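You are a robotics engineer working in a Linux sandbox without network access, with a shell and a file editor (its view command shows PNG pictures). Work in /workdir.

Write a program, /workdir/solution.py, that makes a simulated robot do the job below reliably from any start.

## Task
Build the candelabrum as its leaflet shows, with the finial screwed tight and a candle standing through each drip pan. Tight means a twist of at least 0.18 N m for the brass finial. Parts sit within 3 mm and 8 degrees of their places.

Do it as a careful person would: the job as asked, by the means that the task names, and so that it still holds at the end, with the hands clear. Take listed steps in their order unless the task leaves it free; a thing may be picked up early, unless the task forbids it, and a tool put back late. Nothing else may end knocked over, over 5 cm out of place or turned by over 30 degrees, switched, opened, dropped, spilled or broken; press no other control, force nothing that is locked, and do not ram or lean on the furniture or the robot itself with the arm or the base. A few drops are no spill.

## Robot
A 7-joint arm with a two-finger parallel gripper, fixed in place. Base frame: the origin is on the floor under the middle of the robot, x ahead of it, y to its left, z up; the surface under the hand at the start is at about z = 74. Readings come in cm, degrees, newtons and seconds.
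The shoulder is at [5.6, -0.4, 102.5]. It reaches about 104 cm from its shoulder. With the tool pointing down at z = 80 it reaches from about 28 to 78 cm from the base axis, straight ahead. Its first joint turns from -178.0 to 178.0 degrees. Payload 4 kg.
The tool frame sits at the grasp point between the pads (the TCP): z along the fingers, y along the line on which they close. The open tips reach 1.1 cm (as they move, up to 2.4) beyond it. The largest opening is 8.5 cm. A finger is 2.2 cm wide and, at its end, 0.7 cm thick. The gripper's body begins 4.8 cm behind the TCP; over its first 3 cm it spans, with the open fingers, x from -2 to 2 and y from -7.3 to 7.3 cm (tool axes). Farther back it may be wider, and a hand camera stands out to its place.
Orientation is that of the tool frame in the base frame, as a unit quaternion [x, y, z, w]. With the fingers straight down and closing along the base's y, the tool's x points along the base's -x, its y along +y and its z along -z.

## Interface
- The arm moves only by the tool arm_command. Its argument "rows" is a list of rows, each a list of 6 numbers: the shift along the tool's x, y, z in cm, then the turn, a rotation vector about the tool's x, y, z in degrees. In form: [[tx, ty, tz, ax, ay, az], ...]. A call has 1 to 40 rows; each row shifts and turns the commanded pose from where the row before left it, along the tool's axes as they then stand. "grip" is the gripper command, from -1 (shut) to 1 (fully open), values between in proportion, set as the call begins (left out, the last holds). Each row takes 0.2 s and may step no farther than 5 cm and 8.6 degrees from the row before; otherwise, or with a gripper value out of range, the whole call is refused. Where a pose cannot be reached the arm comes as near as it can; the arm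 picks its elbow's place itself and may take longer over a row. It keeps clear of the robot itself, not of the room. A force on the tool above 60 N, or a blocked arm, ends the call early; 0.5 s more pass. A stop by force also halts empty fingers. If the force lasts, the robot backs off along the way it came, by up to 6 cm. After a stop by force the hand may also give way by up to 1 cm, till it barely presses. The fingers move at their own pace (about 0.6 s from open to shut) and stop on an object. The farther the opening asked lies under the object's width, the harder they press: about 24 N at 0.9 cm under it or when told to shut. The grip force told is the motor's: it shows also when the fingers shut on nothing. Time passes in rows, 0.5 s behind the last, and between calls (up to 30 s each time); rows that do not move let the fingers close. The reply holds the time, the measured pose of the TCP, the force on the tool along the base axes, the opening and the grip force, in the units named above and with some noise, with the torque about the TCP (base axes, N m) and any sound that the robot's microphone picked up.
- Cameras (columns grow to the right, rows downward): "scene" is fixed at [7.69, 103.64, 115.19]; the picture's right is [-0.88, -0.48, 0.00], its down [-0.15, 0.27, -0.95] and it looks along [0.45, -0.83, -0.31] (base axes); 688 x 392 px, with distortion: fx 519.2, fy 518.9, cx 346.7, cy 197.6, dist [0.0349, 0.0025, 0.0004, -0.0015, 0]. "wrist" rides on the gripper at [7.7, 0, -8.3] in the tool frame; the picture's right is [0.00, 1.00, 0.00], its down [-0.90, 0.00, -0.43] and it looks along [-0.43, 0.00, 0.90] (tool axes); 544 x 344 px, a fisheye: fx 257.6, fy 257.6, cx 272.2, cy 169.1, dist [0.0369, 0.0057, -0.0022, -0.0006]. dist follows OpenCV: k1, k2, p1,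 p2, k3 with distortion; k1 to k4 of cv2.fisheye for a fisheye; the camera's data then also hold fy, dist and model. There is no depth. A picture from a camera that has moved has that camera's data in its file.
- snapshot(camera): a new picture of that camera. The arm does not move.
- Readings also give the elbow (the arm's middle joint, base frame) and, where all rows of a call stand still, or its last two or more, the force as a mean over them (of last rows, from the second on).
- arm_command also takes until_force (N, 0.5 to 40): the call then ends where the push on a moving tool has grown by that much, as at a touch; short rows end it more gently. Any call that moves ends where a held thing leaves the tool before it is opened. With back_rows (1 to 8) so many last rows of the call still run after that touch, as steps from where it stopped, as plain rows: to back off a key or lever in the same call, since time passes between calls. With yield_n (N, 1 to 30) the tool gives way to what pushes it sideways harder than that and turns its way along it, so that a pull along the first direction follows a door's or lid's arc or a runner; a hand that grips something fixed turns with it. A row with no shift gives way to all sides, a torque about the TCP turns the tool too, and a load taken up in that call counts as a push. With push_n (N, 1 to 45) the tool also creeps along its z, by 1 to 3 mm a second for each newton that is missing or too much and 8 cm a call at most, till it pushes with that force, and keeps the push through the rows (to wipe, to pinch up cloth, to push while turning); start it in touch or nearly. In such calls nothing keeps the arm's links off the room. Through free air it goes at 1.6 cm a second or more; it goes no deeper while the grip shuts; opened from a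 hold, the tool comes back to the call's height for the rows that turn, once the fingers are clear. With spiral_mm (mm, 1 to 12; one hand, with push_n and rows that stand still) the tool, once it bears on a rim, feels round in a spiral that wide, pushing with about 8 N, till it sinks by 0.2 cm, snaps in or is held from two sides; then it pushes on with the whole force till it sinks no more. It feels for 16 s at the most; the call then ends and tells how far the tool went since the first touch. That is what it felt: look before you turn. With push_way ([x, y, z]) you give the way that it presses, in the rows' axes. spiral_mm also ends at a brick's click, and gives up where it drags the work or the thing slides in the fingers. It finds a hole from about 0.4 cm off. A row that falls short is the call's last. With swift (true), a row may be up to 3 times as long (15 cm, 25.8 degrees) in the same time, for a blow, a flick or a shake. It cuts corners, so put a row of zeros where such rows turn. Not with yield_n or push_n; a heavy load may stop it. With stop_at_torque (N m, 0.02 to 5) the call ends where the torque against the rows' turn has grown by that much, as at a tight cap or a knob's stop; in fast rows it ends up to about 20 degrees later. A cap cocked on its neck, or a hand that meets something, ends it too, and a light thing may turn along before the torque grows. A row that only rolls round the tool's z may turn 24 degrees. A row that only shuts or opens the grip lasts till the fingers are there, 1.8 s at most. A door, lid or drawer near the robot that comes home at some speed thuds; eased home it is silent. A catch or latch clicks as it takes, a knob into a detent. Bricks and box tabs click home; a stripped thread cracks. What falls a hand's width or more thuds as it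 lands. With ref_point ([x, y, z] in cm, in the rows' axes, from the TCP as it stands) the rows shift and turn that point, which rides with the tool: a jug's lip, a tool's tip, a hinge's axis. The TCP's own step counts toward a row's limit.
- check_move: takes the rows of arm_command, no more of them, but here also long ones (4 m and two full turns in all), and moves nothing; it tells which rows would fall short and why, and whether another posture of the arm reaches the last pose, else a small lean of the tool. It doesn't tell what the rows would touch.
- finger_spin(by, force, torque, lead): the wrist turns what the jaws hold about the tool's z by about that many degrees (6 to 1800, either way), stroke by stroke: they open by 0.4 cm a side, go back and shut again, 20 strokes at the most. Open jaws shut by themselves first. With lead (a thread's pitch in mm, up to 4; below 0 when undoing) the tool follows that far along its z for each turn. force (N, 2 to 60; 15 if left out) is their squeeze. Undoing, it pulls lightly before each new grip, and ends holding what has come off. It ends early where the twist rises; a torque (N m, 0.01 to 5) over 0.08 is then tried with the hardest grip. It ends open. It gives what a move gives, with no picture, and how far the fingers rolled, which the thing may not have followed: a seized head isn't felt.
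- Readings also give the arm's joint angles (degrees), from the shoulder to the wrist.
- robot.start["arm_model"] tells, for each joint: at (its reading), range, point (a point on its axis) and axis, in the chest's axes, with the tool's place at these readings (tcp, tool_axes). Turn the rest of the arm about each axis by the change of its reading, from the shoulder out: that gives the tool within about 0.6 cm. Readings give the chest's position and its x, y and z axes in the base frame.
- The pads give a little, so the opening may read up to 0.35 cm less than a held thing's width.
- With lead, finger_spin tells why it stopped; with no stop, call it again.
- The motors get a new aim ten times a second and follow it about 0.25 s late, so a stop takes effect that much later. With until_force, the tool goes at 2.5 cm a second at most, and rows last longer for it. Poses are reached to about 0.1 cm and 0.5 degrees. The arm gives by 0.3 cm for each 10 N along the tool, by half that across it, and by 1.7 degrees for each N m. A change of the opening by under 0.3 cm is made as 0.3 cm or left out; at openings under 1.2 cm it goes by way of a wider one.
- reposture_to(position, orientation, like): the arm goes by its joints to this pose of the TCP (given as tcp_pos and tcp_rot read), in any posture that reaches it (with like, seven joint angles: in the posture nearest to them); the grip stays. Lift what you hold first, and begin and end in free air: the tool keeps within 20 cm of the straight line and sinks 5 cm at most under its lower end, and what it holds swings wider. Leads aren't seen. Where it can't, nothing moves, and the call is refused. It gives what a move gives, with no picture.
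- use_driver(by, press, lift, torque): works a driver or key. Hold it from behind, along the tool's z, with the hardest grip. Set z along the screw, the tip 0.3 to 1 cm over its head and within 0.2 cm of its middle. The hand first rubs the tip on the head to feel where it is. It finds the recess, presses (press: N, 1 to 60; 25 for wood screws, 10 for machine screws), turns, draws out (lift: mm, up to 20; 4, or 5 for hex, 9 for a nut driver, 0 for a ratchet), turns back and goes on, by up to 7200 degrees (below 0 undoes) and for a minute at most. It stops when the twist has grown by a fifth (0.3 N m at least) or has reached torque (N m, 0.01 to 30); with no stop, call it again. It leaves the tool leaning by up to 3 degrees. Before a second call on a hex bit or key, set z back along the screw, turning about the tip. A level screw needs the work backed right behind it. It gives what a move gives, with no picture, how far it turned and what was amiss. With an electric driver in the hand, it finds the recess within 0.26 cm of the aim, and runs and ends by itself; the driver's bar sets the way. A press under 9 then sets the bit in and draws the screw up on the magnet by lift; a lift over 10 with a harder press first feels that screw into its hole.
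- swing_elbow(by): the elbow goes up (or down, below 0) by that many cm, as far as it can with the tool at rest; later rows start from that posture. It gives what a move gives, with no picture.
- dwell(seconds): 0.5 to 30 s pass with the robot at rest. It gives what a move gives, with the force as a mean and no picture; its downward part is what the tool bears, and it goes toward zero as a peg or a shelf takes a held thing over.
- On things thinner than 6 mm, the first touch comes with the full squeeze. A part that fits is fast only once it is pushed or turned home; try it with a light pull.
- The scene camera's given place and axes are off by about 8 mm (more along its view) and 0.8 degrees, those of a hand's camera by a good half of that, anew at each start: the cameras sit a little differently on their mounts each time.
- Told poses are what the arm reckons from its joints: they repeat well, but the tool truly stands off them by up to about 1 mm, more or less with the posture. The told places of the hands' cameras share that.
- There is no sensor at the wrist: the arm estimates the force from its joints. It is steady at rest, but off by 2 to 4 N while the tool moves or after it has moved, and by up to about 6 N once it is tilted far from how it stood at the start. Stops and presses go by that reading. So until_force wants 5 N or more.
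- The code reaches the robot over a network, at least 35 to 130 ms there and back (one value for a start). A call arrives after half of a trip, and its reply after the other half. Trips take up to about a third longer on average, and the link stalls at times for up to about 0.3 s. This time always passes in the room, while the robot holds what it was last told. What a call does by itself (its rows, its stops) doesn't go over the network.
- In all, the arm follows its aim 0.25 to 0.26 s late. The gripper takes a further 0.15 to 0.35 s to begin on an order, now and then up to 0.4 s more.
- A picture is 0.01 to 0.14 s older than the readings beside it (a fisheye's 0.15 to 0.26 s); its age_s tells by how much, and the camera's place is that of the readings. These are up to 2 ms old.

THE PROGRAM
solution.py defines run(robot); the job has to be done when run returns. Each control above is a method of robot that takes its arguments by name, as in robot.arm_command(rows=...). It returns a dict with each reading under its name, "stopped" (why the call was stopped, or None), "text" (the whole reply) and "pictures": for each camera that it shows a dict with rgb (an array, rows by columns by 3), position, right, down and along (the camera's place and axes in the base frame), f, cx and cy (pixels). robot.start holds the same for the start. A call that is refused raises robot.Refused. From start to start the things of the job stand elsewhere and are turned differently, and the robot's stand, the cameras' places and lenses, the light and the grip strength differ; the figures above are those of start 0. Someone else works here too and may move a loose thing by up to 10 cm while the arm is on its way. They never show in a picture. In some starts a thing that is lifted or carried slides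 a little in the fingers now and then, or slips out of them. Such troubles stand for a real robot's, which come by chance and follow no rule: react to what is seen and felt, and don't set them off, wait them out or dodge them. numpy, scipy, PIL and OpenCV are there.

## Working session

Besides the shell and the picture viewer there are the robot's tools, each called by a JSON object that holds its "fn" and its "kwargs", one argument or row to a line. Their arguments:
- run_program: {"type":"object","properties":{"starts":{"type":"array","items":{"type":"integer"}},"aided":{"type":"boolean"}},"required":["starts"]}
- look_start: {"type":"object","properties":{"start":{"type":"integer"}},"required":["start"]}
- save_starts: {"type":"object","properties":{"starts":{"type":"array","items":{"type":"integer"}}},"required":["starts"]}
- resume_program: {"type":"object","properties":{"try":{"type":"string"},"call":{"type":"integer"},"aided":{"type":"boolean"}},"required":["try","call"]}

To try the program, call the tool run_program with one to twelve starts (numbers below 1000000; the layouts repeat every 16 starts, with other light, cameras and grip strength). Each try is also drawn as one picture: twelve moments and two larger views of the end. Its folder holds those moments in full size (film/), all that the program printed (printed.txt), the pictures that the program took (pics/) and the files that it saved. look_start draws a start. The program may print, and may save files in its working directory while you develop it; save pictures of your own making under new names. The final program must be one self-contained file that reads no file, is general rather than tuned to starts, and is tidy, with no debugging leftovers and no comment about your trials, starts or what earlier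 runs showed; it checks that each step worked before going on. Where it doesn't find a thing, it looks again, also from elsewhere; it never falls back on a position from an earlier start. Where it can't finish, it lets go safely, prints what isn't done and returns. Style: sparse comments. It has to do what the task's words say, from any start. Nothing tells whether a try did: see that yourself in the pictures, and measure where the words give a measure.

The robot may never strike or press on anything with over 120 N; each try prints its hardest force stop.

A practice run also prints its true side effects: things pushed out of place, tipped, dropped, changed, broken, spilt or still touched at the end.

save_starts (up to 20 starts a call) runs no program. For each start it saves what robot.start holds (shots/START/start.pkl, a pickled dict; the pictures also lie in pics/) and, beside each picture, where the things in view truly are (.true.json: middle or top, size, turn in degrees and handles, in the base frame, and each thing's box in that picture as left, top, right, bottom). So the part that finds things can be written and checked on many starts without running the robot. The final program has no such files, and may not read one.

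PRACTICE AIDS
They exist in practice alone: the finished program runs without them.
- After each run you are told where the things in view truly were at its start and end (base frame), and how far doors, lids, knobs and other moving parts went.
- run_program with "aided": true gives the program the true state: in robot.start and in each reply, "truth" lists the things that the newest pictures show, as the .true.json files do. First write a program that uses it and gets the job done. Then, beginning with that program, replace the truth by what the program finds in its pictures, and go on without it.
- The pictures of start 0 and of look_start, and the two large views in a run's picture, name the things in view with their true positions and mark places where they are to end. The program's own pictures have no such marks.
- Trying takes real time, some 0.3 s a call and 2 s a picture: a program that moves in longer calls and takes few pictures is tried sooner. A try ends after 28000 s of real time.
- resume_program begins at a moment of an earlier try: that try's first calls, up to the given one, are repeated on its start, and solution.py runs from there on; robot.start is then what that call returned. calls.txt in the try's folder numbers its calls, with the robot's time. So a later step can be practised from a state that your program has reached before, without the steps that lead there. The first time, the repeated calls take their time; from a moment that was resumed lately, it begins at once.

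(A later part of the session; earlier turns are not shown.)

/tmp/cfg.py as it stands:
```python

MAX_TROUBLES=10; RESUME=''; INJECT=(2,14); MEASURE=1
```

{"fn": "run_program", "kwargs": {
  "starts": [1,2,3,4,5,7,8,14],
  "aided": true
}}

```text
start 1: the program ran to its end; ended at 745 s after 433 calls; force stops 0; side effects: none; picture: runs/015_start1/film.png
truly, at the start (base frame, cm): marble base middle [62.9, 4.6, 83.7], turned 174.0 degrees; blue glass stem middle [69.4, -8.5, 77.3], turned 25.0 degrees; brass arm hub middle [60.8, -9.4, 75.6], turned 89.0 degrees; blue glass crown middle [45.3, 14.2, 76.0], turned -169.0 degrees; brass candle arm middle [57.3, 18.1, 75.1], turned -13.0 degrees; glass drip pan middle [31.3, -28.0, 75.0], turned -106.0 degrees; short yellow candle middle [53.7, 30.8, 80.7], turned -92.0 degrees; brass candle arm middle [54.0, 41.2, 77.3], turned -6.0 degrees; glass drip pan middle [63.9, -26.9, 75.0], turned -8.0 degrees; short yellow candle middle [59.7, 30.6, 80.7], turned -92.0 degrees; brass candle arm middle [46.0, 30.0, 76.7], turned -118.0 degrees; glass drip pan middle [49.2, -25.5, 75.0], turned 127.0 degrees; short yellow candle middle [65.7, 30.4, 80.7], turned -92.0 degrees; brass candle arm middle [85.5, 43.6, 75.1], turned -124.0 degrees; glass drip pan middle [62.8, -18.5, 75.0], turned 171.0 degrees; short yellow candle middle [71.7, 30.2, 80.7], turned -92.0 degrees
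truly, at the end (base frame, cm): marble base middle [62.9, 4.6, 83.7], turned 174.0 degrees; blue glass stem middle [62.8, 4.6, 81.7], turned 49.0 degrees; brass arm hub middle [62.8, 4.5, 86.6], turned 83.0 degrees; blue glass crown middle [45.3, 14.2, 76.0], turned -169.0 degrees; brass candle arm middle [56.3, 5.3, 88.7], turned 173.0 degrees; glass drip pan middle [31.3, -28.0, 75.0], turned -106.0 degrees; short yellow candle middle [53.7, 30.8, 80.7], turned -92.0 degrees; brass candle arm middle [62.0, -1.9, 88.7], turned -97.0 degrees; glass drip pan middle [63.9, -26.9, 75.0], turned -8.0 degrees; short yellow candle middle [59.7, 30.6, 80.7], turned -92.0 degrees; brass candle arm middle [70.6, 5.1, 76.9], turned 141.0 degrees; glass drip pan middle [49.2, -25.5, 75.0], turned 127.0 degrees; short yellow candle middle [65.7, 30.4, 80.7], turned -92.0 degrees; brass candle arm middle [69.3, 3.7, 88.7], turned -7.0 degrees; glass drip pan middle [62.8, -18.5, 75.0], turned 171.0 degrees; short yellow candle middle [71.7, 30.2, 80.7], turned -92.0 degrees
riders 5 troubles 10 cpu 103 rss 277

start 2: the program ran to its end; ended at 668 s after 404 calls; force stops 0; side effects: none; picture: runs/015_start2/film.png
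truly, at the start (base frame, cm): marble base middle [64.5, 1.8, 83.7], turned -175.0 degrees; blue glass stem middle [51.1, 5.6, 77.3], turned 33.0 degrees; brass arm hub middle [38.3, -13.9, 75.6], turned -10.0 degrees; blue glass crown middle [48.9, -18.8, 76.0], turned 79.0 degrees; brass candle arm middle [27.4, 35.9, 75.4], turned 169.0 degrees; glass drip pan middle [63.0, -14.7, 75.0], turned -92.0 degrees; short yellow candle middle [36.3, 25.3, 80.7], turned -79.0 degrees; brass candle arm middle [41.1, 31.3, 77.5], turned 8.0 degrees; glass drip pan middle [40.9, 5.0, 75.0], turned 32.0 degrees; short yellow candle middle [42.2, 26.4, 80.7], turned -79.0 degrees; brass candle arm middle [48.7, 47.9, 76.7], turned 5.0 degrees; glass drip pan middle [70.2, -31.1, 75.0], turned 90.0 degrees; short yellow candle middle [48.1, 27.5, 80.7], turned -79.0 degrees; brass candle arm middle [74.1, 36.7, 76.7], turned 66.0 degrees; glass drip pan middle [32.1, -23.9, 75.0], turned 25.0 degrees; short yellow candle middle [54.0, 28.5, 80.7], turned -79.0 degrees
truly, at the end (base frame, cm): marble base middle [64.5, 1.9, 83.7], turned -175.0 degrees; blue glass stem middle [64.4, 1.9, 81.7], turned -9.0 degrees; brass arm hub middle [64.5, 1.8, 86.6], turned 4.0 degrees; blue glass crown middle [48.9, -18.8, 76.0], turned 79.0 degrees; brass candle arm middle [58.0, 1.4, 88.7], turned -176.0 degrees; glass drip pan middle [63.0, -14.7, 75.0], turned -92.0 degrees; short yellow candle middle [36.3, 25.2, 80.7], turned -80.0 degrees; brass candle arm middle [64.0, 8.3, 88.7], turned 94.0 degrees; glass drip pan middle [40.9, 5.0, 75.0], turned 32.0 degrees; short yellow candle middle [42.2, 26.3, 80.7], turned -80.0 degrees; brass candle arm middle [65.0, -4.7, 88.7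], turned -86.0 degrees; glass drip pan middle [70.2, -31.1, 75.0], turned 90.0 degrees; short yellow candle middle [48.1, 27.4, 80.7], turned -80.0 degrees; brass candle arm middle [72.1, -5.6, 75.1], turned 49.0 degrees; glass drip pan middle [32.1, -23.9, 75.0], turned 25.0 degrees; short yellow candle middle [54.0, 28.5, 80.7], turned -80.0 degrees
riders 5 troubles 10 cpu 67 rss 231

start 3: the program ran to its end; ended at 1352 s after 726 calls; force stops 0; side effects: none; picture: runs/015_start3/film.png
truly, at the start (base frame, cm): marble base middle [63.9, 23.3, 83.7], turned -2.0 degrees; blue glass stem middle [49.9, 23.1, 77.3], turned -128.0 degrees; brass arm hub middle [64.3, 5.8, 75.6], turned -119.0 degrees; blue glass crown middle [53.3, -6.4, 76.0], turned -12.0 degrees; brass candle arm middle [37.2, 60.2, 77.0], turned 122.0 degrees; glass drip pan middle [50.6, 12.7, 75.0], turned 33.0 degrees; short yellow candle middle [36.1, 43.6, 80.7], turned -113.0 degrees; brass candle arm middle [40.7, 47.9, 77.5], turned 154.0 degrees; glass drip pan middle [55.2, -15.9, 75.0], turned -151.0 degrees; short yellow candle middle [41.6, 41.3, 80.7], turned -113.0 degrees; brass candle arm middle [79.4, 46.2, 75.1], turned -128.0 degrees; glass drip pan middle [66.8, -18.8, 75.0], turned 49.0 degrees; short yellow candle middle [47.1, 39.0, 80.7], turned -113.0 degrees; brass candle arm middle [56.4, 45.8, 77.5], turned -95.0 degrees; glass drip pan middle [41.6, 3.0, 75.0], turned 63.0 degrees; short yellow candle middle [52.7, 36.7, 80.7], turned -113.0 degrees
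truly, at the end (base frame, cm): marble base middle [63.9, 23.3, 83.7], turned -2.0 degrees; blue glass stem middle [63.8, 23.4, 81.7], turned -153.0 degrees; brass arm hub middle [63.8, 23.4, 86.6], turned -3.0 degrees; blue glass crown middle [63.8, 23.3, 90.2], turned -20.0 degrees; brass candle arm middle [64.1, 29.9, 88.7], turned 87.0 degrees; glass drip pan middle [53.5, 23.8, 91.9], turned 40.0 degrees; short yellow candle middle [53.4, 23.8, 94.9], turned -157.0 degrees; brass candle arm middle [57.3, 23.7, 88.7], turned 178.0 degrees; glass drip pan middle [64.4, 33.7, 91.9], turned -93.0 degrees; short yellow candle middle [74.3, 22.9, 95.0], turned 101.0 degrees; brass candle arm middle [70.4, 23.1, 88.7], turned -3.0 degrees; glass drip pan middle [63.4, 13.1, 91.9], turned 72.0 degrees; short yellow candle middle [64.3, 33.7, 95.0], turned 177.0 degrees; brass candle arm middle [63.6, 16.8, 88.7], turned -93.0 degrees; glass drip pan middle [74.2, 22.9, 91.9], turned 5.0 degrees; short yellow candle middle [63.3, 13.0, 94.9], turned -133.0 degrees
riders 16 troubles 1 cpu 103 rss 271

start 4: the program ran to its end; ended at 1785 s after 944 calls; force stops 0; side effects: none; picture: runs/015_start4/film.png
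truly, at the start (base frame, cm): marble base middle [41.7, 16.9, 83.7], turned -73.0 degrees; blue glass stem middle [64.7, -12.8, 77.3], turned 66.0 degrees; brass arm hub middle [53.8, -28.9, 75.6], turned 5.0 degrees; blue glass crown middle [62.4, 13.3, 76.0], turned -24.0 degrees; brass candle arm middle [36.8, 50.2, 76.6], turned -162.0 degrees; glass drip pan middle [28.0, -2.7, 75.0], turned -23.0 degrees; short yellow candle middle [39.4, 30.2, 80.7], turned -79.0 degrees; brass candle arm middle [57.9, 18.1, 75.1], turned 19.0 degrees; glass drip pan middle [57.1, 1.5, 75.0], turned 71.0 degrees; short yellow candle middle [45.3, 31.4, 80.7], turned -79.0 degrees; brass candle arm middle [31.8, 37.0, 75.4], turned -172.0 degrees; glass drip pan middle [50.5, -8.8, 75.0], turned 143.0 degrees; short yellow candle middle [51.2, 32.6, 80.7], turned -79.0 degrees; brass candle arm middle [53.4, 41.4, 77.5], turned -155.0 degrees; glass drip pan middle [63.9, -28.4, 75.0], turned -106.0 degrees; short yellow candle middle [57.1, 33.8, 80.7], turned -79.0 degrees
truly, at the end (base frame, cm): marble base middle [41.7, 16.9, 83.7], turned -73.0 degrees; blue glass stem middle [41.7, 16.9, 81.7], turned 27.0 degrees; brass arm hub middle [41.7, 16.9, 86.6], turned 106.0 degrees; blue glass crown middle [41.7, 16.9, 90.2], turned -67.0 degrees; brass candle arm middle [43.5, 10.6, 88.7], turned -74.0 degrees; glass drip pan middle [31.9, 14.1, 91.9], turned -20.0 degrees; short yellow candle middle [31.7, 14.1, 95.0], turned -91.0 degrees; brass candle arm middle [35.4, 15.1, 88.7], turned -164.0 degrees; glass drip pan middle [38.9, 26.8, 91.9], turned 150.0 degrees; short yellow candle middle [51.7, 19.7, 95.0], turned -113.0 degrees; brass candle arm middle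 [48.0, 18.6, 88.7], turned 16.0 degrees; glass drip pan middle [44.5, 7.0, 91.9], turned -179.0 degrees; short yellow candle middle [44.5, 6.9, 95.0], turned -124.0 degrees; brass candle arm middle [39.9, 23.2, 88.7], turned 106.0 degrees; glass drip pan middle [51.7, 19.7, 91.9], turned -44.0 degrees; short yellow candle middle [38.8, 26.9, 95.0], turned -44.0 degrees
riders 16 troubles 6 cpu 169 rss 248

start 5: the program ran to its end; ended at 719 s after 569 calls; force stops 0; side effects: gd finial is still touched; picture: runs/015_start5/film.png
truly, at the start (base frame, cm): marble base middle [65.4, -23.6, 83.7], turned 168.0 degrees; blue glass stem middle [34.7, -35.7, 77.3], turned 56.0 degrees; brass arm hub middle [28.4, -62.3, 75.6], turned -71.0 degrees; blue glass crown middle [49.6, -50.8, 76.0], turned 36.0 degrees; brass candle arm middle [43.6, 11.8, 75.1], turned -68.0 degrees; glass drip pan middle [69.9, -61.4, 75.0], turned 19.0 degrees; short yellow candle middle [49.8, -5.3, 80.7], turned -99.0 degrees; brass candle arm middle [53.4, -15.0, 75.1], turned 100.0 degrees; glass drip pan middle [53.7, -60.7, 75.0], turned 49.0 degrees; short yellow candle middle [55.7, -6.3, 80.7], turned -99.0 degrees; brass candle arm middle [39.9, -5.8, 75.1], turned -56.0 degrees; glass drip pan middle [57.8, -38.8, 75.0], turned -113.0 degrees; short yellow candle middle [61.6, -7.3, 80.7], turned -99.0 degrees; brass candle arm middle [69.4, -0.6, 77.5], turned 53.0 degrees; glass drip pan middle [68.3, -37.3, 75.0], turned -44.0 degrees; short yellow candle middle [67.6, -8.2, 80.7], turned -99.0 degrees
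truly, at the end (base frame, cm): marble base middle [65.4, -23.6, 83.7], turned 168.0 degrees; blue glass stem middle [65.4, -23.6, 81.7], turned 120.0 degrees; brass arm hub middle [65.5, -23.6, 86.6], turned -11.0 degrees; blue glass crown middle [65.4, -23.5, 90.2], turned 125.0 degrees; brass candle arm middle [59.0, -22.4, 88.7], turned 169.0 degrees; glass drip pan middle [69.9, -61.4, 75.0], turned 19.0 degrees; short yellow candle middle [49.8, -5.3, 80.7], turned -99.0 degrees; brass candle arm middle [66.7, -17.2, 88.7], turned 79.0 degrees; glass drip pan middle [53.7, -60.7, 75.0], turned 49.0 degrees; short yellow candle middle [55.7, -6.3, 80.7], turned -99.0 degrees; brass candle arm middle [64.2, -30.0, 88.7], turned -101.0 degrees; glass drip pan middle [57.8, -38.8, 75.0], turned -113.0 degrees; short yellow candle middle [61.6, -7.3, 80.7], turned -99.0 degrees; brass candle arm middle [71.9, -24.8, 88.7], turned -11.0 degrees; glass drip pan middle [68.3, -37.3, 75.0], turned -44.0 degrees; short yellow candle middle [67.6, -8.2, 80.7], turned -99.0 degrees
riders 7 troubles 10 cpu 77 rss 278

start 7: the program ran to its end; ended at 1316 s after 733 calls; force stops 0; side effects: none; picture: runs/015_start7/film.png
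truly, at the start (base frame, cm): marble base middle [49.0, 42.5, 83.7], turned -135.0 degrees; blue glass stem middle [56.8, 27.8, 77.3], turned -132.0 degrees; brass arm hub middle [59.8, 9.8, 75.6], turned -14.0 degrees; blue glass crown middle [62.8, 38.0, 76.0], turned -46.0 degrees; brass candle arm middle [4.9, 58.9, 76.7], turned -63.0 degrees; glass drip pan middle [84.6, 27.3, 75.0], turned -175.0 degrees; short yellow candle middle [22.5, 54.4, 80.7], turned -31.0 degrees; brass candle arm middle [15.4, 65.7, 78.5], turned -31.0 degrees; glass drip pan middle [69.3, 32.1, 75.0], turned 34.0 degrees; short yellow candle middle [25.6, 59.5, 80.7], turned -31.0 degrees; brass candle arm middle [38.8, 52.1, 75.1], turned 108.0 degrees; glass drip pan middle [83.7, 48.9, 75.0], turned 169.0 degrees; short yellow candle middle [28.7, 64.7, 80.7], turned -31.0 degrees; brass candle arm middle [28.5, 41.2, 75.1], turned -6.0 degrees; glass drip pan middle [57.8, 52.1, 75.0], turned 160.0 degrees; short yellow candle middle [31.8, 69.8, 80.7], turned -31.0 degrees
truly, at the end (base frame, cm): marble base middle [49.0, 42.5, 83.7], turned -135.0 degrees; blue glass stem middle [49.0, 42.4, 81.7], turned -136.0 degrees; brass arm hub middle [49.0, 42.5, 86.6], turned 45.0 degrees; blue glass crown middle [49.0, 42.5, 90.2], turned -24.0 degrees; brass candle arm middle [53.6, 37.9, 88.7], turned -45.0 degrees; glass drip pan middle [56.2, 49.8, 91.9], turned -137.0 degrees; short yellow candle middle [41.7, 50.0, 94.9], turned -35.0 degrees; brass candle arm middle [53.6, 47.1, 88.7], turned 45.0 degrees; glass drip pan middle [56.2, 35.2, 91.9], turned 13.0 degrees; short yellow candle middle [56.4, 35.2, 94.9], turned -94.0 degrees; brass candle arm middle [44.4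, 37.9, 88.7], turned -135.0 degrees; glass drip pan middle [41.7, 35.2, 91.9], turned -109.0 degrees; short yellow candle middle [41.6, 35.2, 95.0], turned -85.0 degrees; brass candle arm middle [44.4, 47.2, 88.7], turned 135.0 degrees; glass drip pan middle [41.8, 49.9, 91.9], turned 98.0 degrees; short yellow candle middle [56.3, 49.9, 95.0], turned -61.0 degrees
riders 16 troubles 0 cpu 97 rss 255

start 8: the program ran to its end; ended at 798 s after 418 calls; force stops 0; side effects: gd candle0 is still touched; picture: runs/015_start8/film.png
truly, at the start (base frame, cm): marble base middle [66.4, 14.6, 83.7], turned -15.0 degrees; blue glass stem middle [53.2, 1.5, 77.3], turned 92.0 degrees; brass arm hub middle [44.7, 3.6, 75.6], turned 140.0 degrees; blue glass crown middle [80.9, 3.5, 76.0], turned 62.0 degrees; brass candle arm middle [42.4, 37.5, 75.1], turned -13.0 degrees; glass drip pan middle [58.0, -21.4, 75.0], turned -172.0 degrees; short yellow candle middle [53.0, 29.8, 80.7], turned -85.0 degrees; brass candle arm middle [54.2, 39.7, 77.5], turned -91.0 degrees; glass drip pan middle [48.8, -16.5, 75.0], turned -37.0 degrees; short yellow candle middle [59.0, 30.2, 80.7], turned -85.0 degrees; brass candle arm middle [50.7, 28.3, 75.2], turned -74.0 degrees; glass drip pan middle [59.6, -8.6, 75.0], turned -81.0 degrees; short yellow candle middle [65.0, 30.7, 80.7], turned -85.0 degrees; brass candle arm middle [63.0, 39.6, 77.5], turned 28.0 degrees; glass drip pan middle [74.1, -17.4, 75.0], turned 14.0 degrees; short yellow candle middle [70.9, 31.2, 80.7], turned -85.0 degrees
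truly, at the end (base frame, cm): marble base middle [66.4, 14.6, 83.7], turned -15.0 degrees; blue glass stem middle [66.4, 14.6, 81.7], turned 66.0 degrees; brass arm hub middle [66.4, 14.7, 86.6], turned -105.0 degrees; blue glass crown middle [80.9, 3.5, 76.0], turned 62.0 degrees; brass candle arm middle [60.1, 16.4, 88.7], turned 165.0 degrees; glass drip pan middle [58.0, -21.4, 75.0], turned -172.0 degrees; short yellow candle middle [53.0, 29.7, 84.8], turned -86.0 degrees; brass candle arm middle [72.7, 13.0, 88.7], turned -15.0 degrees; glass drip pan middle [48.8, -16.5, 75.0], turned -37.0 degrees; short yellow candle middle [59.0, 30.2, 80.7], turned -85.0 degrees; brass candle arm middle [50.7, 28.3, 75.2], turned -74.0 degrees; glass drip pan middle [59.6, -8.6, 75.0], turned -81.0 degrees; short yellow candle middle [65.0, 30.7, 80.7], turned -85.0 degrees; brass candle arm middle [64.7, 8.4, 88.7], turned -105.0 degrees; glass drip pan middle [74.1, -17.4, 75.0], turned 14.0 degrees; short yellow candle middle [70.9, 31.2, 80.7], turned -85.0 degrees
riders 5 troubles 10 cpu 82 rss 232

start 14: the program ran to its end; ended at 2461 s after 1334 calls; force stops 0; side effects: none; picture: runs/015_start14/film.png
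truly, at the start (base frame, cm): marble base middle [61.2, 11.8, 83.7], turned -93.0 degrees; blue glass stem middle [42.7, 17.3, 77.3], turned 86.0 degrees; brass arm hub middle [58.7, -13.8, 75.6], turned -105.0 degrees; blue glass crown middle [46.0, 4.8, 76.0], turned 160.0 degrees; brass candle arm middle [50.6, 53.4, 75.5], turned -14.0 degrees; glass drip pan middle [65.8, -4.1, 75.0], turned 126.0 degrees; short yellow candle middle [52.2, 41.0, 80.7], turned -107.0 degrees; brass candle arm middle [63.0, 45.1, 77.5], turned 149.0 degrees; glass drip pan middle [56.7, -4.6, 75.0], turned -167.0 degrees; short yellow candle middle [57.9, 39.3, 80.7], turned -107.0 degrees; brass candle arm middle [58.5, 28.2, 76.7], turned -78.0 degrees; glass drip pan middle [81.0, -21.8, 75.0], turned 134.0 degrees; short yellow candle middle [63.7, 37.6, 80.7], turned -107.0 degrees; brass candle arm middle [74.0, 20.0, 76.7], turned -75.0 degrees; glass drip pan middle [73.3, 5.8, 75.0], turned 140.0 degrees; short yellow candle middle [69.4, 35.9, 80.7], turned -107.0 degrees
truly, at the end (base frame, cm): marble base middle [61.2, 11.8, 83.7], turned -93.0 degrees; blue glass stem middle [61.2, 11.8, 81.7], turned 55.0 degrees; brass arm hub middle [61.1, 11.7, 86.6], turned -93.0 degrees; blue glass crown middle [61.1, 11.7, 90.2], turned 108.0 degrees; brass candle arm middle [54.6, 12.1, 88.7], turned 177.0 degrees; glass drip pan middle [60.6, 1.4, 91.9], turned 124.0 degrees; short yellow candle middle [49.7, 12.7, 97.1], turned -108.0 degrees; brass candle arm middle [61.4, 18.3, 88.7], turned 87.0 degrees; glass drip pan middle [50.0, 12.6, 91.7], turned -129.0 degrees; short yellow candle middle [71.5, 11.3, 95.0], turned -141.0 degrees; brass candle arm middle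 [60.8, 5.2, 88.7], turned -93.0 degrees; glass drip pan middle [71.3, 11.3, 91.9], turned 170.0 degrees; short yellow candle middle [60.6, 1.4, 95.0], turned -160.0 degrees; brass candle arm middle [67.6, 11.4, 88.7], turned -3.0 degrees; glass drip pan middle [61.6, 22.0, 91.9], turned 166.0 degrees; short yellow candle middle [61.6, 22.1, 95.0], turned -87.0 degrees
riders 14 troubles 10 cpu 228 rss 335
```

```bash
cd /workdir; ls; wc -l src/*.py; cat src/lg.sh src/dv.sh build.sh 2>/dev/null || cat lg.sh dv.sh
```

```text
__pycache__
build.sh
pics
runs
shots
solution.py
src
start0
v
    11 src/cam0.py
    17 src/dev.py
    14 src/e1.py
    26 src/e2.py
    30 src/e3.py
    27 src/e4.py
    49 src/exp_base.py
    30 src/held.py
    95 src/hooks.py
  2180 src/lib.py
    15 src/meas.py
    82 src/models_param.py
    10 src/mont.py
   214 src/p1_geometry.py
   157 src/p2_parts.py
   278 src/p35_find.py
   274 src/p3_vision.py
   166 src/p4_arm.py
   325 src/p5_plan.py
   128 src/p6_room.py
   135 src/p7_stock.py
   503 src/p8_job.py
    29 src/sf2.py
    49 src/shapefit.py
    17 src/show.py
    35 src/smoke.py
    36 src/t1.py
    17 src/t10.py
    15 src/t11.py
    27 src/t12.py
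    11 src/t13.py
    21 src/t14.py
    21 src/t15.py
    16 src/t2.py
    31 src/t3.py
    23 src/t4.py
    24 src/t5.py
    15 src/t6.py
    23 src/t7.py
    15 src/t8.py
    24 src/t9.py
    20 src/x1.py
    20 src/x2.py
    15 src/x3.py
    84 src/x4.py
  5354 total
#!/bin/bash
# lg.sh RUN [pattern to drop]
grep -v "  look\|CHECKP\|LOWER h" /workdir/runs/$1/log.txt | awk '!/^\[[0-9|]*\]     (repost|arm_co)/ || /stopped|click|sound|thud|left the/' | sed -E 's/: the force on the tool changed by as much as was asked.*/ FORCE/; s/  +/ /g' | grep -v "${2:-XXXX}" | cut -c1-${W:-170}
#!/bin/bash
# dv.sh MAX_TROUBLES [state file] [python settings]
cd /workdir/src; echo -e "\nMAX_TROUBLES=$1; RESUME='$2'; $3" > /tmp/cfg.py; ../build.sh lib.py; ../build.sh ../solution.py hooks.py /tmp/cfg.py x4.py; python -m py_compile ../solution.py && echo built; python -m pyflakes lib.py 2>/dev/null
#!/bin/bash
# usage: build.sh out [extra files]
cd /workdir/src; out=$1; shift
cat $(ls p[0-9]*_*.py | sort -t_ -k1.2,1.2 -k1.3,1.3 | python -c "
import sys,re
n=[l.strip() for l in sys.stdin]
print(' '.join(sorted(n,key=lambda f:re.match(r'p(\d+)',f).group(1).ljust(2,'0'))))") "$@" > $out
```

```bash
cd /workdir/src; cat p8_job.py
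```

```text
# ---------------------------------------------------------------- deciding what to move

REGRASP = 11.0
PAN_SEAT = shift(CUP, 0, 3.1)


def parking(kind, attitude, spot):
    place = pose((spot - apply(attitude, kind.shape.middle)) * [1, 1, 0]) @ attitude
    return Goal(kind, raised(place, TABLE - apply(place, kind.hull)[:, 2].min()))


def parkings(thing, spot):
    """Ways to put a part down at a spot: upright or so that it turns over, on its side, and as it is turned now."""
    kind = thing.kind
    if kind is ARM:
        turning, lying = [turn(x=20), turn(x=-20)], ARM_SIDES
    else:
        turning = [np.eye(4)] * (kind is not CANDLE)
        lying = [turn(y=72) if kind is PAN else settled(kind, turn(y=90))]
    present = [pose(axes=thing.pose[:3, :3])] * (kind is ARM or 15 < thing.tilt < 165)
    return [[parking(kind, turn(z=yaw) @ attitude, spot) for attitude in attitudes
             for yaw in range(0, 360, 360 if attitude[2, 2] > 0.99 else 30)] for attitudes in (turning, lying, present)]


class Foresight(Stock):
    def from_base(self, thing):
        return np.linalg.norm((thing.centre - self.base.centre)[:2])

    def choose(self, goals):
        """The next move towards filling the goals, which are all of one kind."""
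        kind = goals[0].kind
        things = [thing for thing in self.things if thing.kind is kind]
        if not things or self.lacking(BASE):
            raise Trouble(f'the {(BASE if things else kind).name} was not found')
        urgent = self.threatened(goals) if kind is ARM else []
        plans = (self.cheapest([thing], goals) if thing.kind is kind else self.detour(self.planner(thing), thing, [])[1] for thing in urgent)
        plan = next(filter(None, plans), None) or self.cheapest(things, goals) or self.clearing(things)
        if not plan:
            raise Trouble(f'there is no way to grasp the {kind.name}')
        return plan

    def threatened(self, goals):
        """The loose parts that could hardly be taken up once the goals are filled."""
        later = [Thing(ARM, goal.place) for goal in goals]
        later += [Thing(PAN, arm.pose @ PAN_SEAT) for arm in [*later, *self.base.riders] if arm.kind is ARM]
        near = [thing for thing in self.things if thing.kind not in (*FIXTURES, CANDLE) and self.from_base(thing) < 25]
        plans = [self.planner(thing, later).best(thing) for thing in near]
        return [thing for thing, plan in zip(near, plans) if not plan or plan.cost > 6]

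    def clearing(self, things):
        """A plan that takes away a loose part next to one of the things."""
        near = [(np.linalg.norm(other.centre - thing.centre), other) for thing in things for other in self.others(thing)]
        plans = (self.detour(self.planner(other), other, [])[1] for distance, other in sorted(near, key=cost_of)
                 if distance < 12 and other.kind not in FIXTURES)
        return next(filter(None, plans), None)

    def cheapest(self, things, goals):
        """A plan for one of the things: first a better lie for any that needs one, else straight to a goal."""
        notes = {}
        planners = [self.planner(thing, notes=notes) for thing in things]
        plans = [[planner.best(thing, goal) for goal in goals] for thing, planner in zip(things, planners)]
        costs = np.array([[plan.cost if plan else 99 for plan in row] for row in plans])
        pairs = list(zip(*linear_sum_assignment(np.minimum(costs, REGRASP + costs / 50))))
        for i, j in pairs:
            if costs[i, j] > REGRASP:
                cost, plan = self.detour(planners[i], things[i], goals if costs[i].min() > REGRASP else [goals[j]])
                if cost < costs[i, j]:
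                    return plan
        direct = [plans[i][j] for i, j in pairs if plans[i][j]] or [plan for row in plans for plan in row if plan]
        return min(direct, key=lambda plan: plan.cost + min(self.from_base(plan.thing), 30) / 4, default=None)

    def detour(self, planner, thing, goals):
        """The best plan that puts a part down elsewhere, with its cost all the way to a goal."""
        kind = thing.kind
        if not planner.best(thing):
            return np.inf, None

        @functools.cache
        def lying_at(parked):
            return Thing(kind, parking(kind, settled(kind, parked.place), apply(parked.place, kind.shape.middle)).place)

        @functools.cache
        def onward(parked, last=False):
            plans = (planner.best(lying_at(parked), goal) for goal in (turning if last else goals or [None]))
            return min((plan.cost + (onward(plan.goal) + 2 if last else 0) for plan in plans if plan), default=np.inf)

        for spot in self.free_spots(planner, thing.centre):
            turning, lying, present = parkings(thing, spot)
            orders = (lying, turning, present) if kind is ARM else (turning, lying, present)
            for last, targets in itertools.product((False, True), orders):
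                plans = list(filter(None, (planner.best(thing, goal) for goal in targets)))
                options = [(plan.cost + onward(plan.goal, last) + 2, plan) for plan in plans[::1 + last]]
                if any(np.isfinite(cost) for cost, _ in options):
                    return min(options, key=cost_of)
        return np.inf, None


# ---------------------------------------------------------------- handling parts

SLIDES = list(itertools.product((0, 0.6, 1.2), (0, -0.6, 0.6), (0, -8, 8, -18, 18, -30, 30, -45, 45)))


class Handling(Foresight):
    def holding(self):
        return abs(self.hand.opening - self.handle.width) < 0.6 and self.hand.reading['grasp_force'] > 8

    def fit_in_hand(self, view, hold, leeway):
        twin = Thing(self.held.kind, view.tool @ hold)
        axes = axes_from(twin.pose[:3, :3] @ self.handle.frame[:3, 2], view.tool[:3, 1])
        fit([twin.allow(leeway, axes, apply(twin.pose, self.handle.centre))], [view], self.things, (6, 4, 2.5, 2))
        twin.quality = quality(twin)
        return twin

    def refit_held(self, view):
        """Finds how the part sits in the fingers: as it was taken, unless it shows to have slid or swivelled."""
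        load, view.load = view.load, None
        centre = apply(self.grasped, self.handle.centre)
        best = steady = self.fit_in_hand(view, self.grasped, [0.04, 0.025, 0.025, 0.4, 0.2, 1.0])
        moved = np.linalg.norm(steady.pivot - apply(view.tool, centre)) > 0.17 or gap(view.tool @ self.grasped, steady.pose)[1] > 2.5
        if moved or steady.quality < 0.42:
            for down, aside, swivel in SLIDES:
                start = pose(-down * view.tool[2, :3]) @ shift(aside) @ spun(self.grasped, (0, swivel, 0), centre)
                twin = self.fit_in_hand(view, start, [0.05, 0.08, 0.3, 1.5, 0.5, 3])
                if twin.kind is HUB:
                    turn_hub(twin, [view])
                    twin = self.fit_in_hand(view, inverse(view.tool) @ twin.pose, [0.05, 0.08, 0.3, 1.5, 0.5, 3])
                if twin.quality > max(best.quality, steady.quality + 0.1) or moved and best is steady and twin.quality > steady.quality - 0.03:
                    best = twin
                if best.quality > 0.62:
                    break
        view.load = load
        if best.quality > POOR:
            self.hold = inverse(view.tool) @ best.pose
            self.held.pose = load.pose = best.pose
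            if best is not steady:
                self.grasped = self.hold
        return best.quality

    def pick(self, plan):
        hand, thing = self.hand, plan.thing
        planned, others = thing.pose, self.others(thing)

        def grasp(back=0.0):
            return thing.pose @ inverse(plan.hold) @ shift(z=-back)

        self.travel([self.planner().above(grasp(plan.back), plan.opening), grasp(plan.back), grasp()])
        hand.grip(plan.opening)
        high = self.watch()
        refit(thing, [high], others, 0.2, (3, 2))
        self.go(grasp(plan.back))
        self.way_out = [grasp(plan.back)]
        self.go(grasp(5.0), 1.5)
        if refit(thing, [high, self.watch()], others, 0.3, (5, 3, 2)) < POOR or gap(planned, thing.pose)[0] > 1.5:
            self.forget(thing)
            raise Trouble(f'the {thing.kind.name} does not lie as it seemed to', [thing.centre])
        self.go(grasp(3.5), 1.0)
        if hand.move(grasp(), 0.4, until_force=9) and gap(hand.tool, grasp())[0] > 0.35:
            self.forget(thing)
            raise Trouble(f'the fingers met something on their way to the {thing.kind.name}', [thing.centre])
        hand.grip(0)
        self.things, self.held, self.handle, self.hold = others, thing, plan.handle, inverse(hand.tool) @ thing.pose
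        self.hold[1, 3] -= apply(self.hold, plan.handle.centre)[1]
        self.grasped = self.hold
        if not self.holding():
            self.held = None
            hand.grip(plan.opening)
            raise Trouble(f'the fingers missed the {thing.kind.name}', [thing.centre])
        self.way_out = lift_path(hand.tool, plan.lift, plan.back)[1:]
        self.withdraw()

    def aim(self, goal, height, near):
        """The tool pose that holds the part so high over its place, turned as little from near as its symmetry allows."""
        place = goal.place
        spin = bearing((inverse(place) @ near)[:3, 0])
        if goal.kind.fold:
            spin = round(spin * goal.kind.fold / 360) * 360 / goal.kind.fold
        return goal.raised(place @ turn(z=spin), height) @ inverse(self.hold)

    def height_over(self, goal):
        return (self.hand.tool @ self.hold)[2, 3] - goal.place[2, 3]

    def vantage(self, goal, near):
        """A pose beside the way in from which the camera sees past the part to its place."""
        if not goal.host:
            return self.aim(goal, 3, near)
        planner, opening = self.planner(), self.hand.opening
        entry = self.aim(goal, goal.slide + 1.8, near)
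        mouth = goal.place[:3, 3] + UP * goal.slide * (goal.kind is not ARM)
        rim = np.vstack([circle(*mouth, 2.0, 8), circle(*mouth - 2 * UP, 2.0, 8)])
        options = [(9.0, entry)]
        for way in [0 * UP] + [out * heading(a) for out in (3, 5.5, 8) for a in range(0, 360, 30)]:
            tool = pose(way) @ entry
            view = self.view.moved_to(tool)
            unseen = ~view.lens.covers(view.project(rim), 25) | view.hidden(rim, [Thing(goal.kind, tool @ self.hold)])
            options.append((6 * unseen.mean() + np.linalg.norm(way) / 8 + np.linalg.norm(view.eye - mouth) / 10, tool))
        for _, tool in sorted(options, key=cost_of):
            high = planner.above(tool, opening, self.load)
            if planner.space.along([high, tool, entry], opening, self.load[0]) > 0.8 and planner.reaches(high, tool, entry):
                return tool
        return entry

    def refit_base(self, views):
        refit(self.base, views, self.others(self.base), 0.2, (4, 2.5, 2))
        self.base.quality = max(self.base.quality, GOOD)

    def sight(self, goal):
        """Looks at the part in the fingers and at its place."""
        view = self.look()
        if not self.holding() or self.refit_held(view) < 0.25:
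            raise Trouble(f'the {goal.kind.name} does not show in the fingers')
        leads = self.check([view])
        if leads:
            raise Trouble('something is no longer where it was', leads)
        if goal.host:
            self.refit_base([view])
        if goal.host not in (None, self.base):
            fit([goal.host.allow([0.04, 0.04, 0.01, 0.1, 0.1, 1.0], about=goal.host.pose[:3, 3])], [view], self.things, (4, 2.5, 2))

    def settle(self, target):
        for _ in range(3):
            self.go(target, 1.0)
            distance, angle = gap(self.hand.tool, target)
            if distance < 0.035 and angle < 0.2:
                break

    def lower(self, goal):
        """Slides the part straight down till it bears on something."""
        hand = self.hand
        home = goal.raised(hand.tool, -self.height_over(goal))
        for height, pace in ((goal.slide - 3, 0.1), (1.0, 0.4), (-0.8, 0.08)):
            for _ in range(2):
                before = self.height_over(goal)
                if height > -0.8 and not 0.9 < height < before:
                    break
                stopped = hand.move(goal.raised(home, height), pace, until_force=7 if pace < 0.2 else 9)
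                if not self.holding():
                    raise Trouble(f'the {goal.kind.name} left the fingers')
                if not stopped:
                    break
                if pace < 0.2 or before - self.height_over(goal) < 0.3:
                    return
                pace = 0.15

    def coax(self, goal):
        """Helps a part on that has stuck: feels round for the hole if it stands on the rim, else rocks it."""
        hand, tool = self.hand, self.hand.tool
        if self.height_over(goal) > goal.slide - 0.4:
            hand.press([tool] * 5, spiral_mm=3)
        else:
            foot = apply(tool @ self.hold, (0, 0, -1.0 * (goal.kind is ARM)))
            twist = 7.0 if goal.kind is HUB else 2.0
            hand.press([spun(tool, np.sin(t / 2) ** 0.5 * np.array([2 * np.cos(3 * t), 2 * np.sin(3 * t), twist * np.sin(2 * t)]), foot)
                        for t in np.linspace(0, 2 * np.pi - 1e-9, 40)])

    def put(self, goal, near):
        planner, hand, hold = self.planner(), self.hand, self.hold
        vantage = self.vantage(goal, near)
        high = planner.above(vantage, hand.opening, self.load)
        self.travel([high, vantage, self.aim(goal, goal.slide, near), self.aim(goal, 0, near)])
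        self.sight(goal)
        for attempt in range(3):
            if gap(hold, self.hold)[0] > 1.2 or gap(hold, self.hold)[1] > 8:
                raise Trouble(f'the {goal.kind.name} has slid in the fingers')
            vantage = self.vantage(goal, near)
            if attempt or gap(hand.tool, vantage)[0] > 1.5:
                self.go(vantage, 1.5)
                self.sight(goal)
            self.go(self.aim(goal, goal.slide + 1.8, near), 1.0)
            self.settle(self.aim(goal, goal.slide + 0.5, near))
            self.way_out = [self.aim(goal, goal.slide + 1.8, near)]
            self.lower(goal)
            for _ in range(2 * bool(goal.host)):
                height = self.height_over(goal)
                if height > goal.last_bit and (attempt or height < goal.slide - 0.4):
                    self.coax(goal)
                    self.lower(goal)
            self.refit_held(self.look())
            if self.height_over(goal) < goal.last_bit:
                return
            self.way_out.insert(0, goal.raised(hand.tool, goal.slide + 0.5 - self.height_over(goal)))
            self.withdraw()
        raise Trouble(f'the {goal.kind.name} does not go home')

    def let_go(self):
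        thing, hand = self.held, self.hand
        thing.pose = hand.tool @ self.hold
        hand.grip(self.handle.width + 1.2)
        self.held = None
        self.way_out = [hand.tool @ shift(z=-5)]
        return thing

    def destination(self, goals):
        """The goal that the held part can best be brought to, else a place on the table, and its pose there."""
        planner, thing = self.planner(), self.held
        spots = ([goal for goal in sum(parkings(thing, spot), [])] for spot in self.free_spots(planner, thing.centre))
        for targets in itertools.chain([goals], spots):
            options = [(*planner.placing(goal, self.handle.width, self.hold, self.hand.joints), goal) for goal in targets]
            cost, near, goal = min(options, key=cost_of, default=(np.inf, None, None))
            if np.isfinite(cost):
                return goal, near
        raise Trouble(f'there is no place to put the {thing.kind.name} down')


# ---------------------------------------------------------------- the job

TWIST, PITCH = 0.28, 1.25
SAG = spun(np.eye(4), (0, 2, 0), (0, 0, -PEG / 2))


class Job(Handling):
    tight = False

    def steps(self):
        base = self.base
        yield [Goal(STEM, shift(z=4.4), 15.0, 1.0, base)]
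        yield [Goal(HUB, shift(z=11.0), 8.4, 0.8, base)]
        hub = next(rider for rider in base.riders if rider.kind is HUB)
        yield [Goal(ARM, turn(z=a) @ shift(SOCKET, 0, 3.2), PEG, 0.3, hub) for a in (0, 90, 180, 270)]
        yield [Goal(CROWN, shift(z=14.25), 5.15, 1.0, base)]
        yield [Goal(FINIAL, shift(z=18.25), 1.2, 1.0, base)]
        arms = [rider for rider in base.riders if rider.kind is ARM]
        yield [Goal(PAN, PAN_SEAT, 0.7, 0.3, arm) for arm in arms]
        yield [Goal(CANDLE, shift(CUP, 0, 1.65), 3.6, 1.0, arm) for arm in arms]

    def rider_at(self, goal):
        return next((rider for rider in self.base.riders if rider.kind is goal.kind and gap(rider.pose, goal.place)[0] < 1.5), None)

    def open_goals(self):
        """What is left of the first step that is not done."""
        left = ([goal for goal in goals if not self.rider_at(goal) or goal.screwed and not self.tight] for goals in self.steps())
        return next(filter(None, left), [])

    def seen_at(self, goal, views):
        """How much too high a part shows at a goal, or None if the views do not show it there."""
        others = [member for member in self.members() if member is not self.rider_at(goal)]
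        others = [Thing(member.kind, member.pose) for member in others]
        rest = goal.place @ SAG if goal.kind is ARM else goal.place
        parts = [Thing(goal.kind, raised(rest, height)) for height in (0, 0.7)]
        for part in parts:
            fit([part.allow([0.04, 0.04, 0.08, 0.5, 0.5, 1.0], about=part.pose[:3, 3])], views, others, (5, 4, 2.5, 2))
            part.quality = quality(part)
        part = parts[1] if parts[1].quality > parts[0].quality + 0.1 else parts[0]
        aside = np.linalg.norm((part.pose - rest)[:2, 3])
        return part.pose[2, 3] - rest[2, 3] if part.quality > 0.36 and aside < 0.3 and part.tilt < 7 else None

    def seated(self, goal, views):
        """Whether the views show a part at the goal; if so it counts as built in from now on."""
        self.refit_base(views)
        height = self.seen_at(goal, views)
        there = height is not None and -0.5 < height < (1.3 if goal.screwed else 0.3)
        rider = self.rider_at(goal)
        if rider and not there:
            self.base.riders.remove(rider)
        if there and not rider:
            self.base.riders.append(Thing(goal.kind, goal.place @ SAG if goal.kind is ARM else goal.place))
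        return there

    def screw(self, goal):
        """Spins the finial between the fingers down its thread till it is tight."""
        hand, stops = self.hand, 0
        for turns in range(10):
            stopped = hand.do('finger_spin', by=90 if stops else 1080, force=15, torque=TWIST, lead=PITCH)
            self.held, self.way_out = None, [hand.tool @ shift(z=-5)]
            stops = stops + 1 if stopped and 'torque asked' in stopped else 0
            view = self.look()
            self.refit_base([view])
            height = self.seen_at(goal, [view])
            if height is None:
                raise Trouble('the finial does not show on the rod', [goal.place[:3, 3]])
            if stops > 1 and height < 0.35:
                self.tight = self.seated(goal, [view])
                return
            if stops > 1 or turns > 2 and height > 0.7:
                break
        self.unscrew(goal)

    def unscrew(self, goal):
        """Takes off a finial that has bound or will not take."""
        hand = self.hand
        for _ in range(3):
            hand.do('finger_spin', by=-1080, force=30, lead=-PITCH)
            if hand.reading['grasp_force'] > 8:
                break
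        hand.grip(0)
        self.handle, self.way_out = HANDLES[FINIAL][0], [hand.tool @ shift(z=-5)]
        if hand.move(hand.tool @ shift(z=-1.5), 0.1, until_force=7) or not self.holding():
            hand.grip(self.handle.width + 1.6)
        else:
            self.base.riders = [rider for rider in self.base.riders if rider.kind is not FINIAL]
            self.held = Thing(FINIAL, hand.tool @ self.hold)
        raise Trouble('the finial does not screw down', [goal.place[:3, 3]])

    def return_to_finial(self, goal):
        hand, handle = self.hand, HANDLES[FINIAL][0]
        hold = inverse(handle.frame @ handle.styles[len(LEANS) // 2, 0, 0])
        cost, place = self.planner(self.rider_at(goal)).placing(goal, handle.width, hold, hand.joints)
        if not np.isfinite(cost):
            raise Trouble('the finial cannot be reached from above')
        self.hold = self.grasped = hold
        self.travel([self.planner().above(self.aim(goal, 6, place), 4.4), self.aim(goal, 6, place), self.aim(goal, 0, place)])
        hand.grip(handle.width + 1.6)
        self.go(self.aim(goal, 6, place))
        view = self.watch()
        self.refit_base([view])
        height = self.seen_at(goal, [view])
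        if height is None:
            raise Trouble('the finial does not show on the rod', [goal.place[:3, 3]])
        self.way_out = [self.aim(goal, 6, place)]
        self.settle(self.aim(goal, 3.5, place))
        self.go(self.aim(goal, max(height, 0), place), 0.4, until_force=9)

    def advance(self, goals):
        """Makes one move with one part."""
        if not self.held and self.rider_at(goals[0]):
            self.return_to_finial(goals[0])
            return self.screw(goals[0])
        if self.held:
            goals = [goal for goal in goals if goal.kind is self.held.kind and not self.handle.spare]
        else:
            plan = self.choose(goals)
            self.pick(plan)
            goals = [plan.goal]
        goal, near = self.destination(goals)
        self.put(goal, near)
        if goal.screwed:
            return self.screw(goal)
        thing = self.let_go()
        self.withdraw()
        view = self.look()
        if not goal.host and refit(thing, [view], self.things, 0.4) > GOOD:
            self.things.append(thing)
        elif not goal.host:
            self.take_stock([thing.centre])
        elif not self.seated(goal, [view]):
            raise Trouble(f'the {goal.kind.name} does not sit right', [goal.place[:3, 3]])

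    def recover(self, trouble, setbacks):
        """Finds out how things stand after a step has failed for so many times in a row."""
        leads = trouble.leads
        if self.held and not self.holding():
            leads.insert(0, self.hand.tool[:3, 3] * [1, 1, 0] + (TABLE + 2) * UP)
            self.held = None
        self.withdraw()
        goals = [goal for goal in self.open_goals() if self.lacking(goal.kind) or self.rider_at(goal)]
        if goals and not self.lacking(BASE) and any(np.linalg.norm((lead - self.base.centre)[:2]) < 16 for lead in leads):
            views = self.views_of(apply(self.base.pose, (0, 0, 14)))
            leads += self.check(views)
            for goal in goals * (not self.lacking(BASE)):
                self.seated(goal, views)
        if setbacks % 3 == 2 and not leads:
            leads = self.survey(4 * setbacks % 26 - 13)
        self.take_stock(leads)

    def inspect(self):
        """Looks the finished piece over; a part that is not in its place counts as loose again."""
        views = self.views_of(apply(self.base.pose, (0, 0, 14)))
        leads = self.check(views)
        if not leads:
            leads = [goal.place[:3, 3] for goals in self.steps() for goal in goals
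                     if goal.kind in (PAN, CANDLE) and not self.seated(goal, views)]
        if leads:
            raise Trouble('the finished piece does not look right', leads)

    def build(self):
        moves, setbacks, trouble = collections.Counter(), 0, Trouble('nothing has been seen yet')
        while True:
            moves[len(self.base.riders)] += 1
            if moves[len(self.base.riders)] > 24:
                raise trouble or Trouble('no move leads further')
            try:
                if trouble:
                    self.recover(trouble, setbacks)
                    trouble = None
                elif self.open_goals():
                    self.advance(self.open_goals())
                    setbacks = 0
                else:
                    return self.inspect()
            except Trouble as setback:
                trouble, setbacks = setback, setbacks + 1

    def retire(self):
        """Puts down what is held, as gently as still can be, and takes the hand away."""
        for _ in range(3):
            try:
                if self.held and self.holding():
                    self.advance([])
                return self.rise(self.planner())
            except Trouble:
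                continue


def run(robot):
    job = Job(robot)
    try:
        job.build()
    except Trouble as trouble:
        job.retire()
        missing = [f'{KIT[kind] - count} {kind.name}' for kind in KIT if kind not in FIXTURES
                   for count in [sum(rider.kind is kind for rider in job.base.riders)] if count < KIT[kind]]
        print(f'Not finished, as {trouble}. Not in place: {", ".join(missing) or "nothing"}. Finial tight: {job.tight}.')
```

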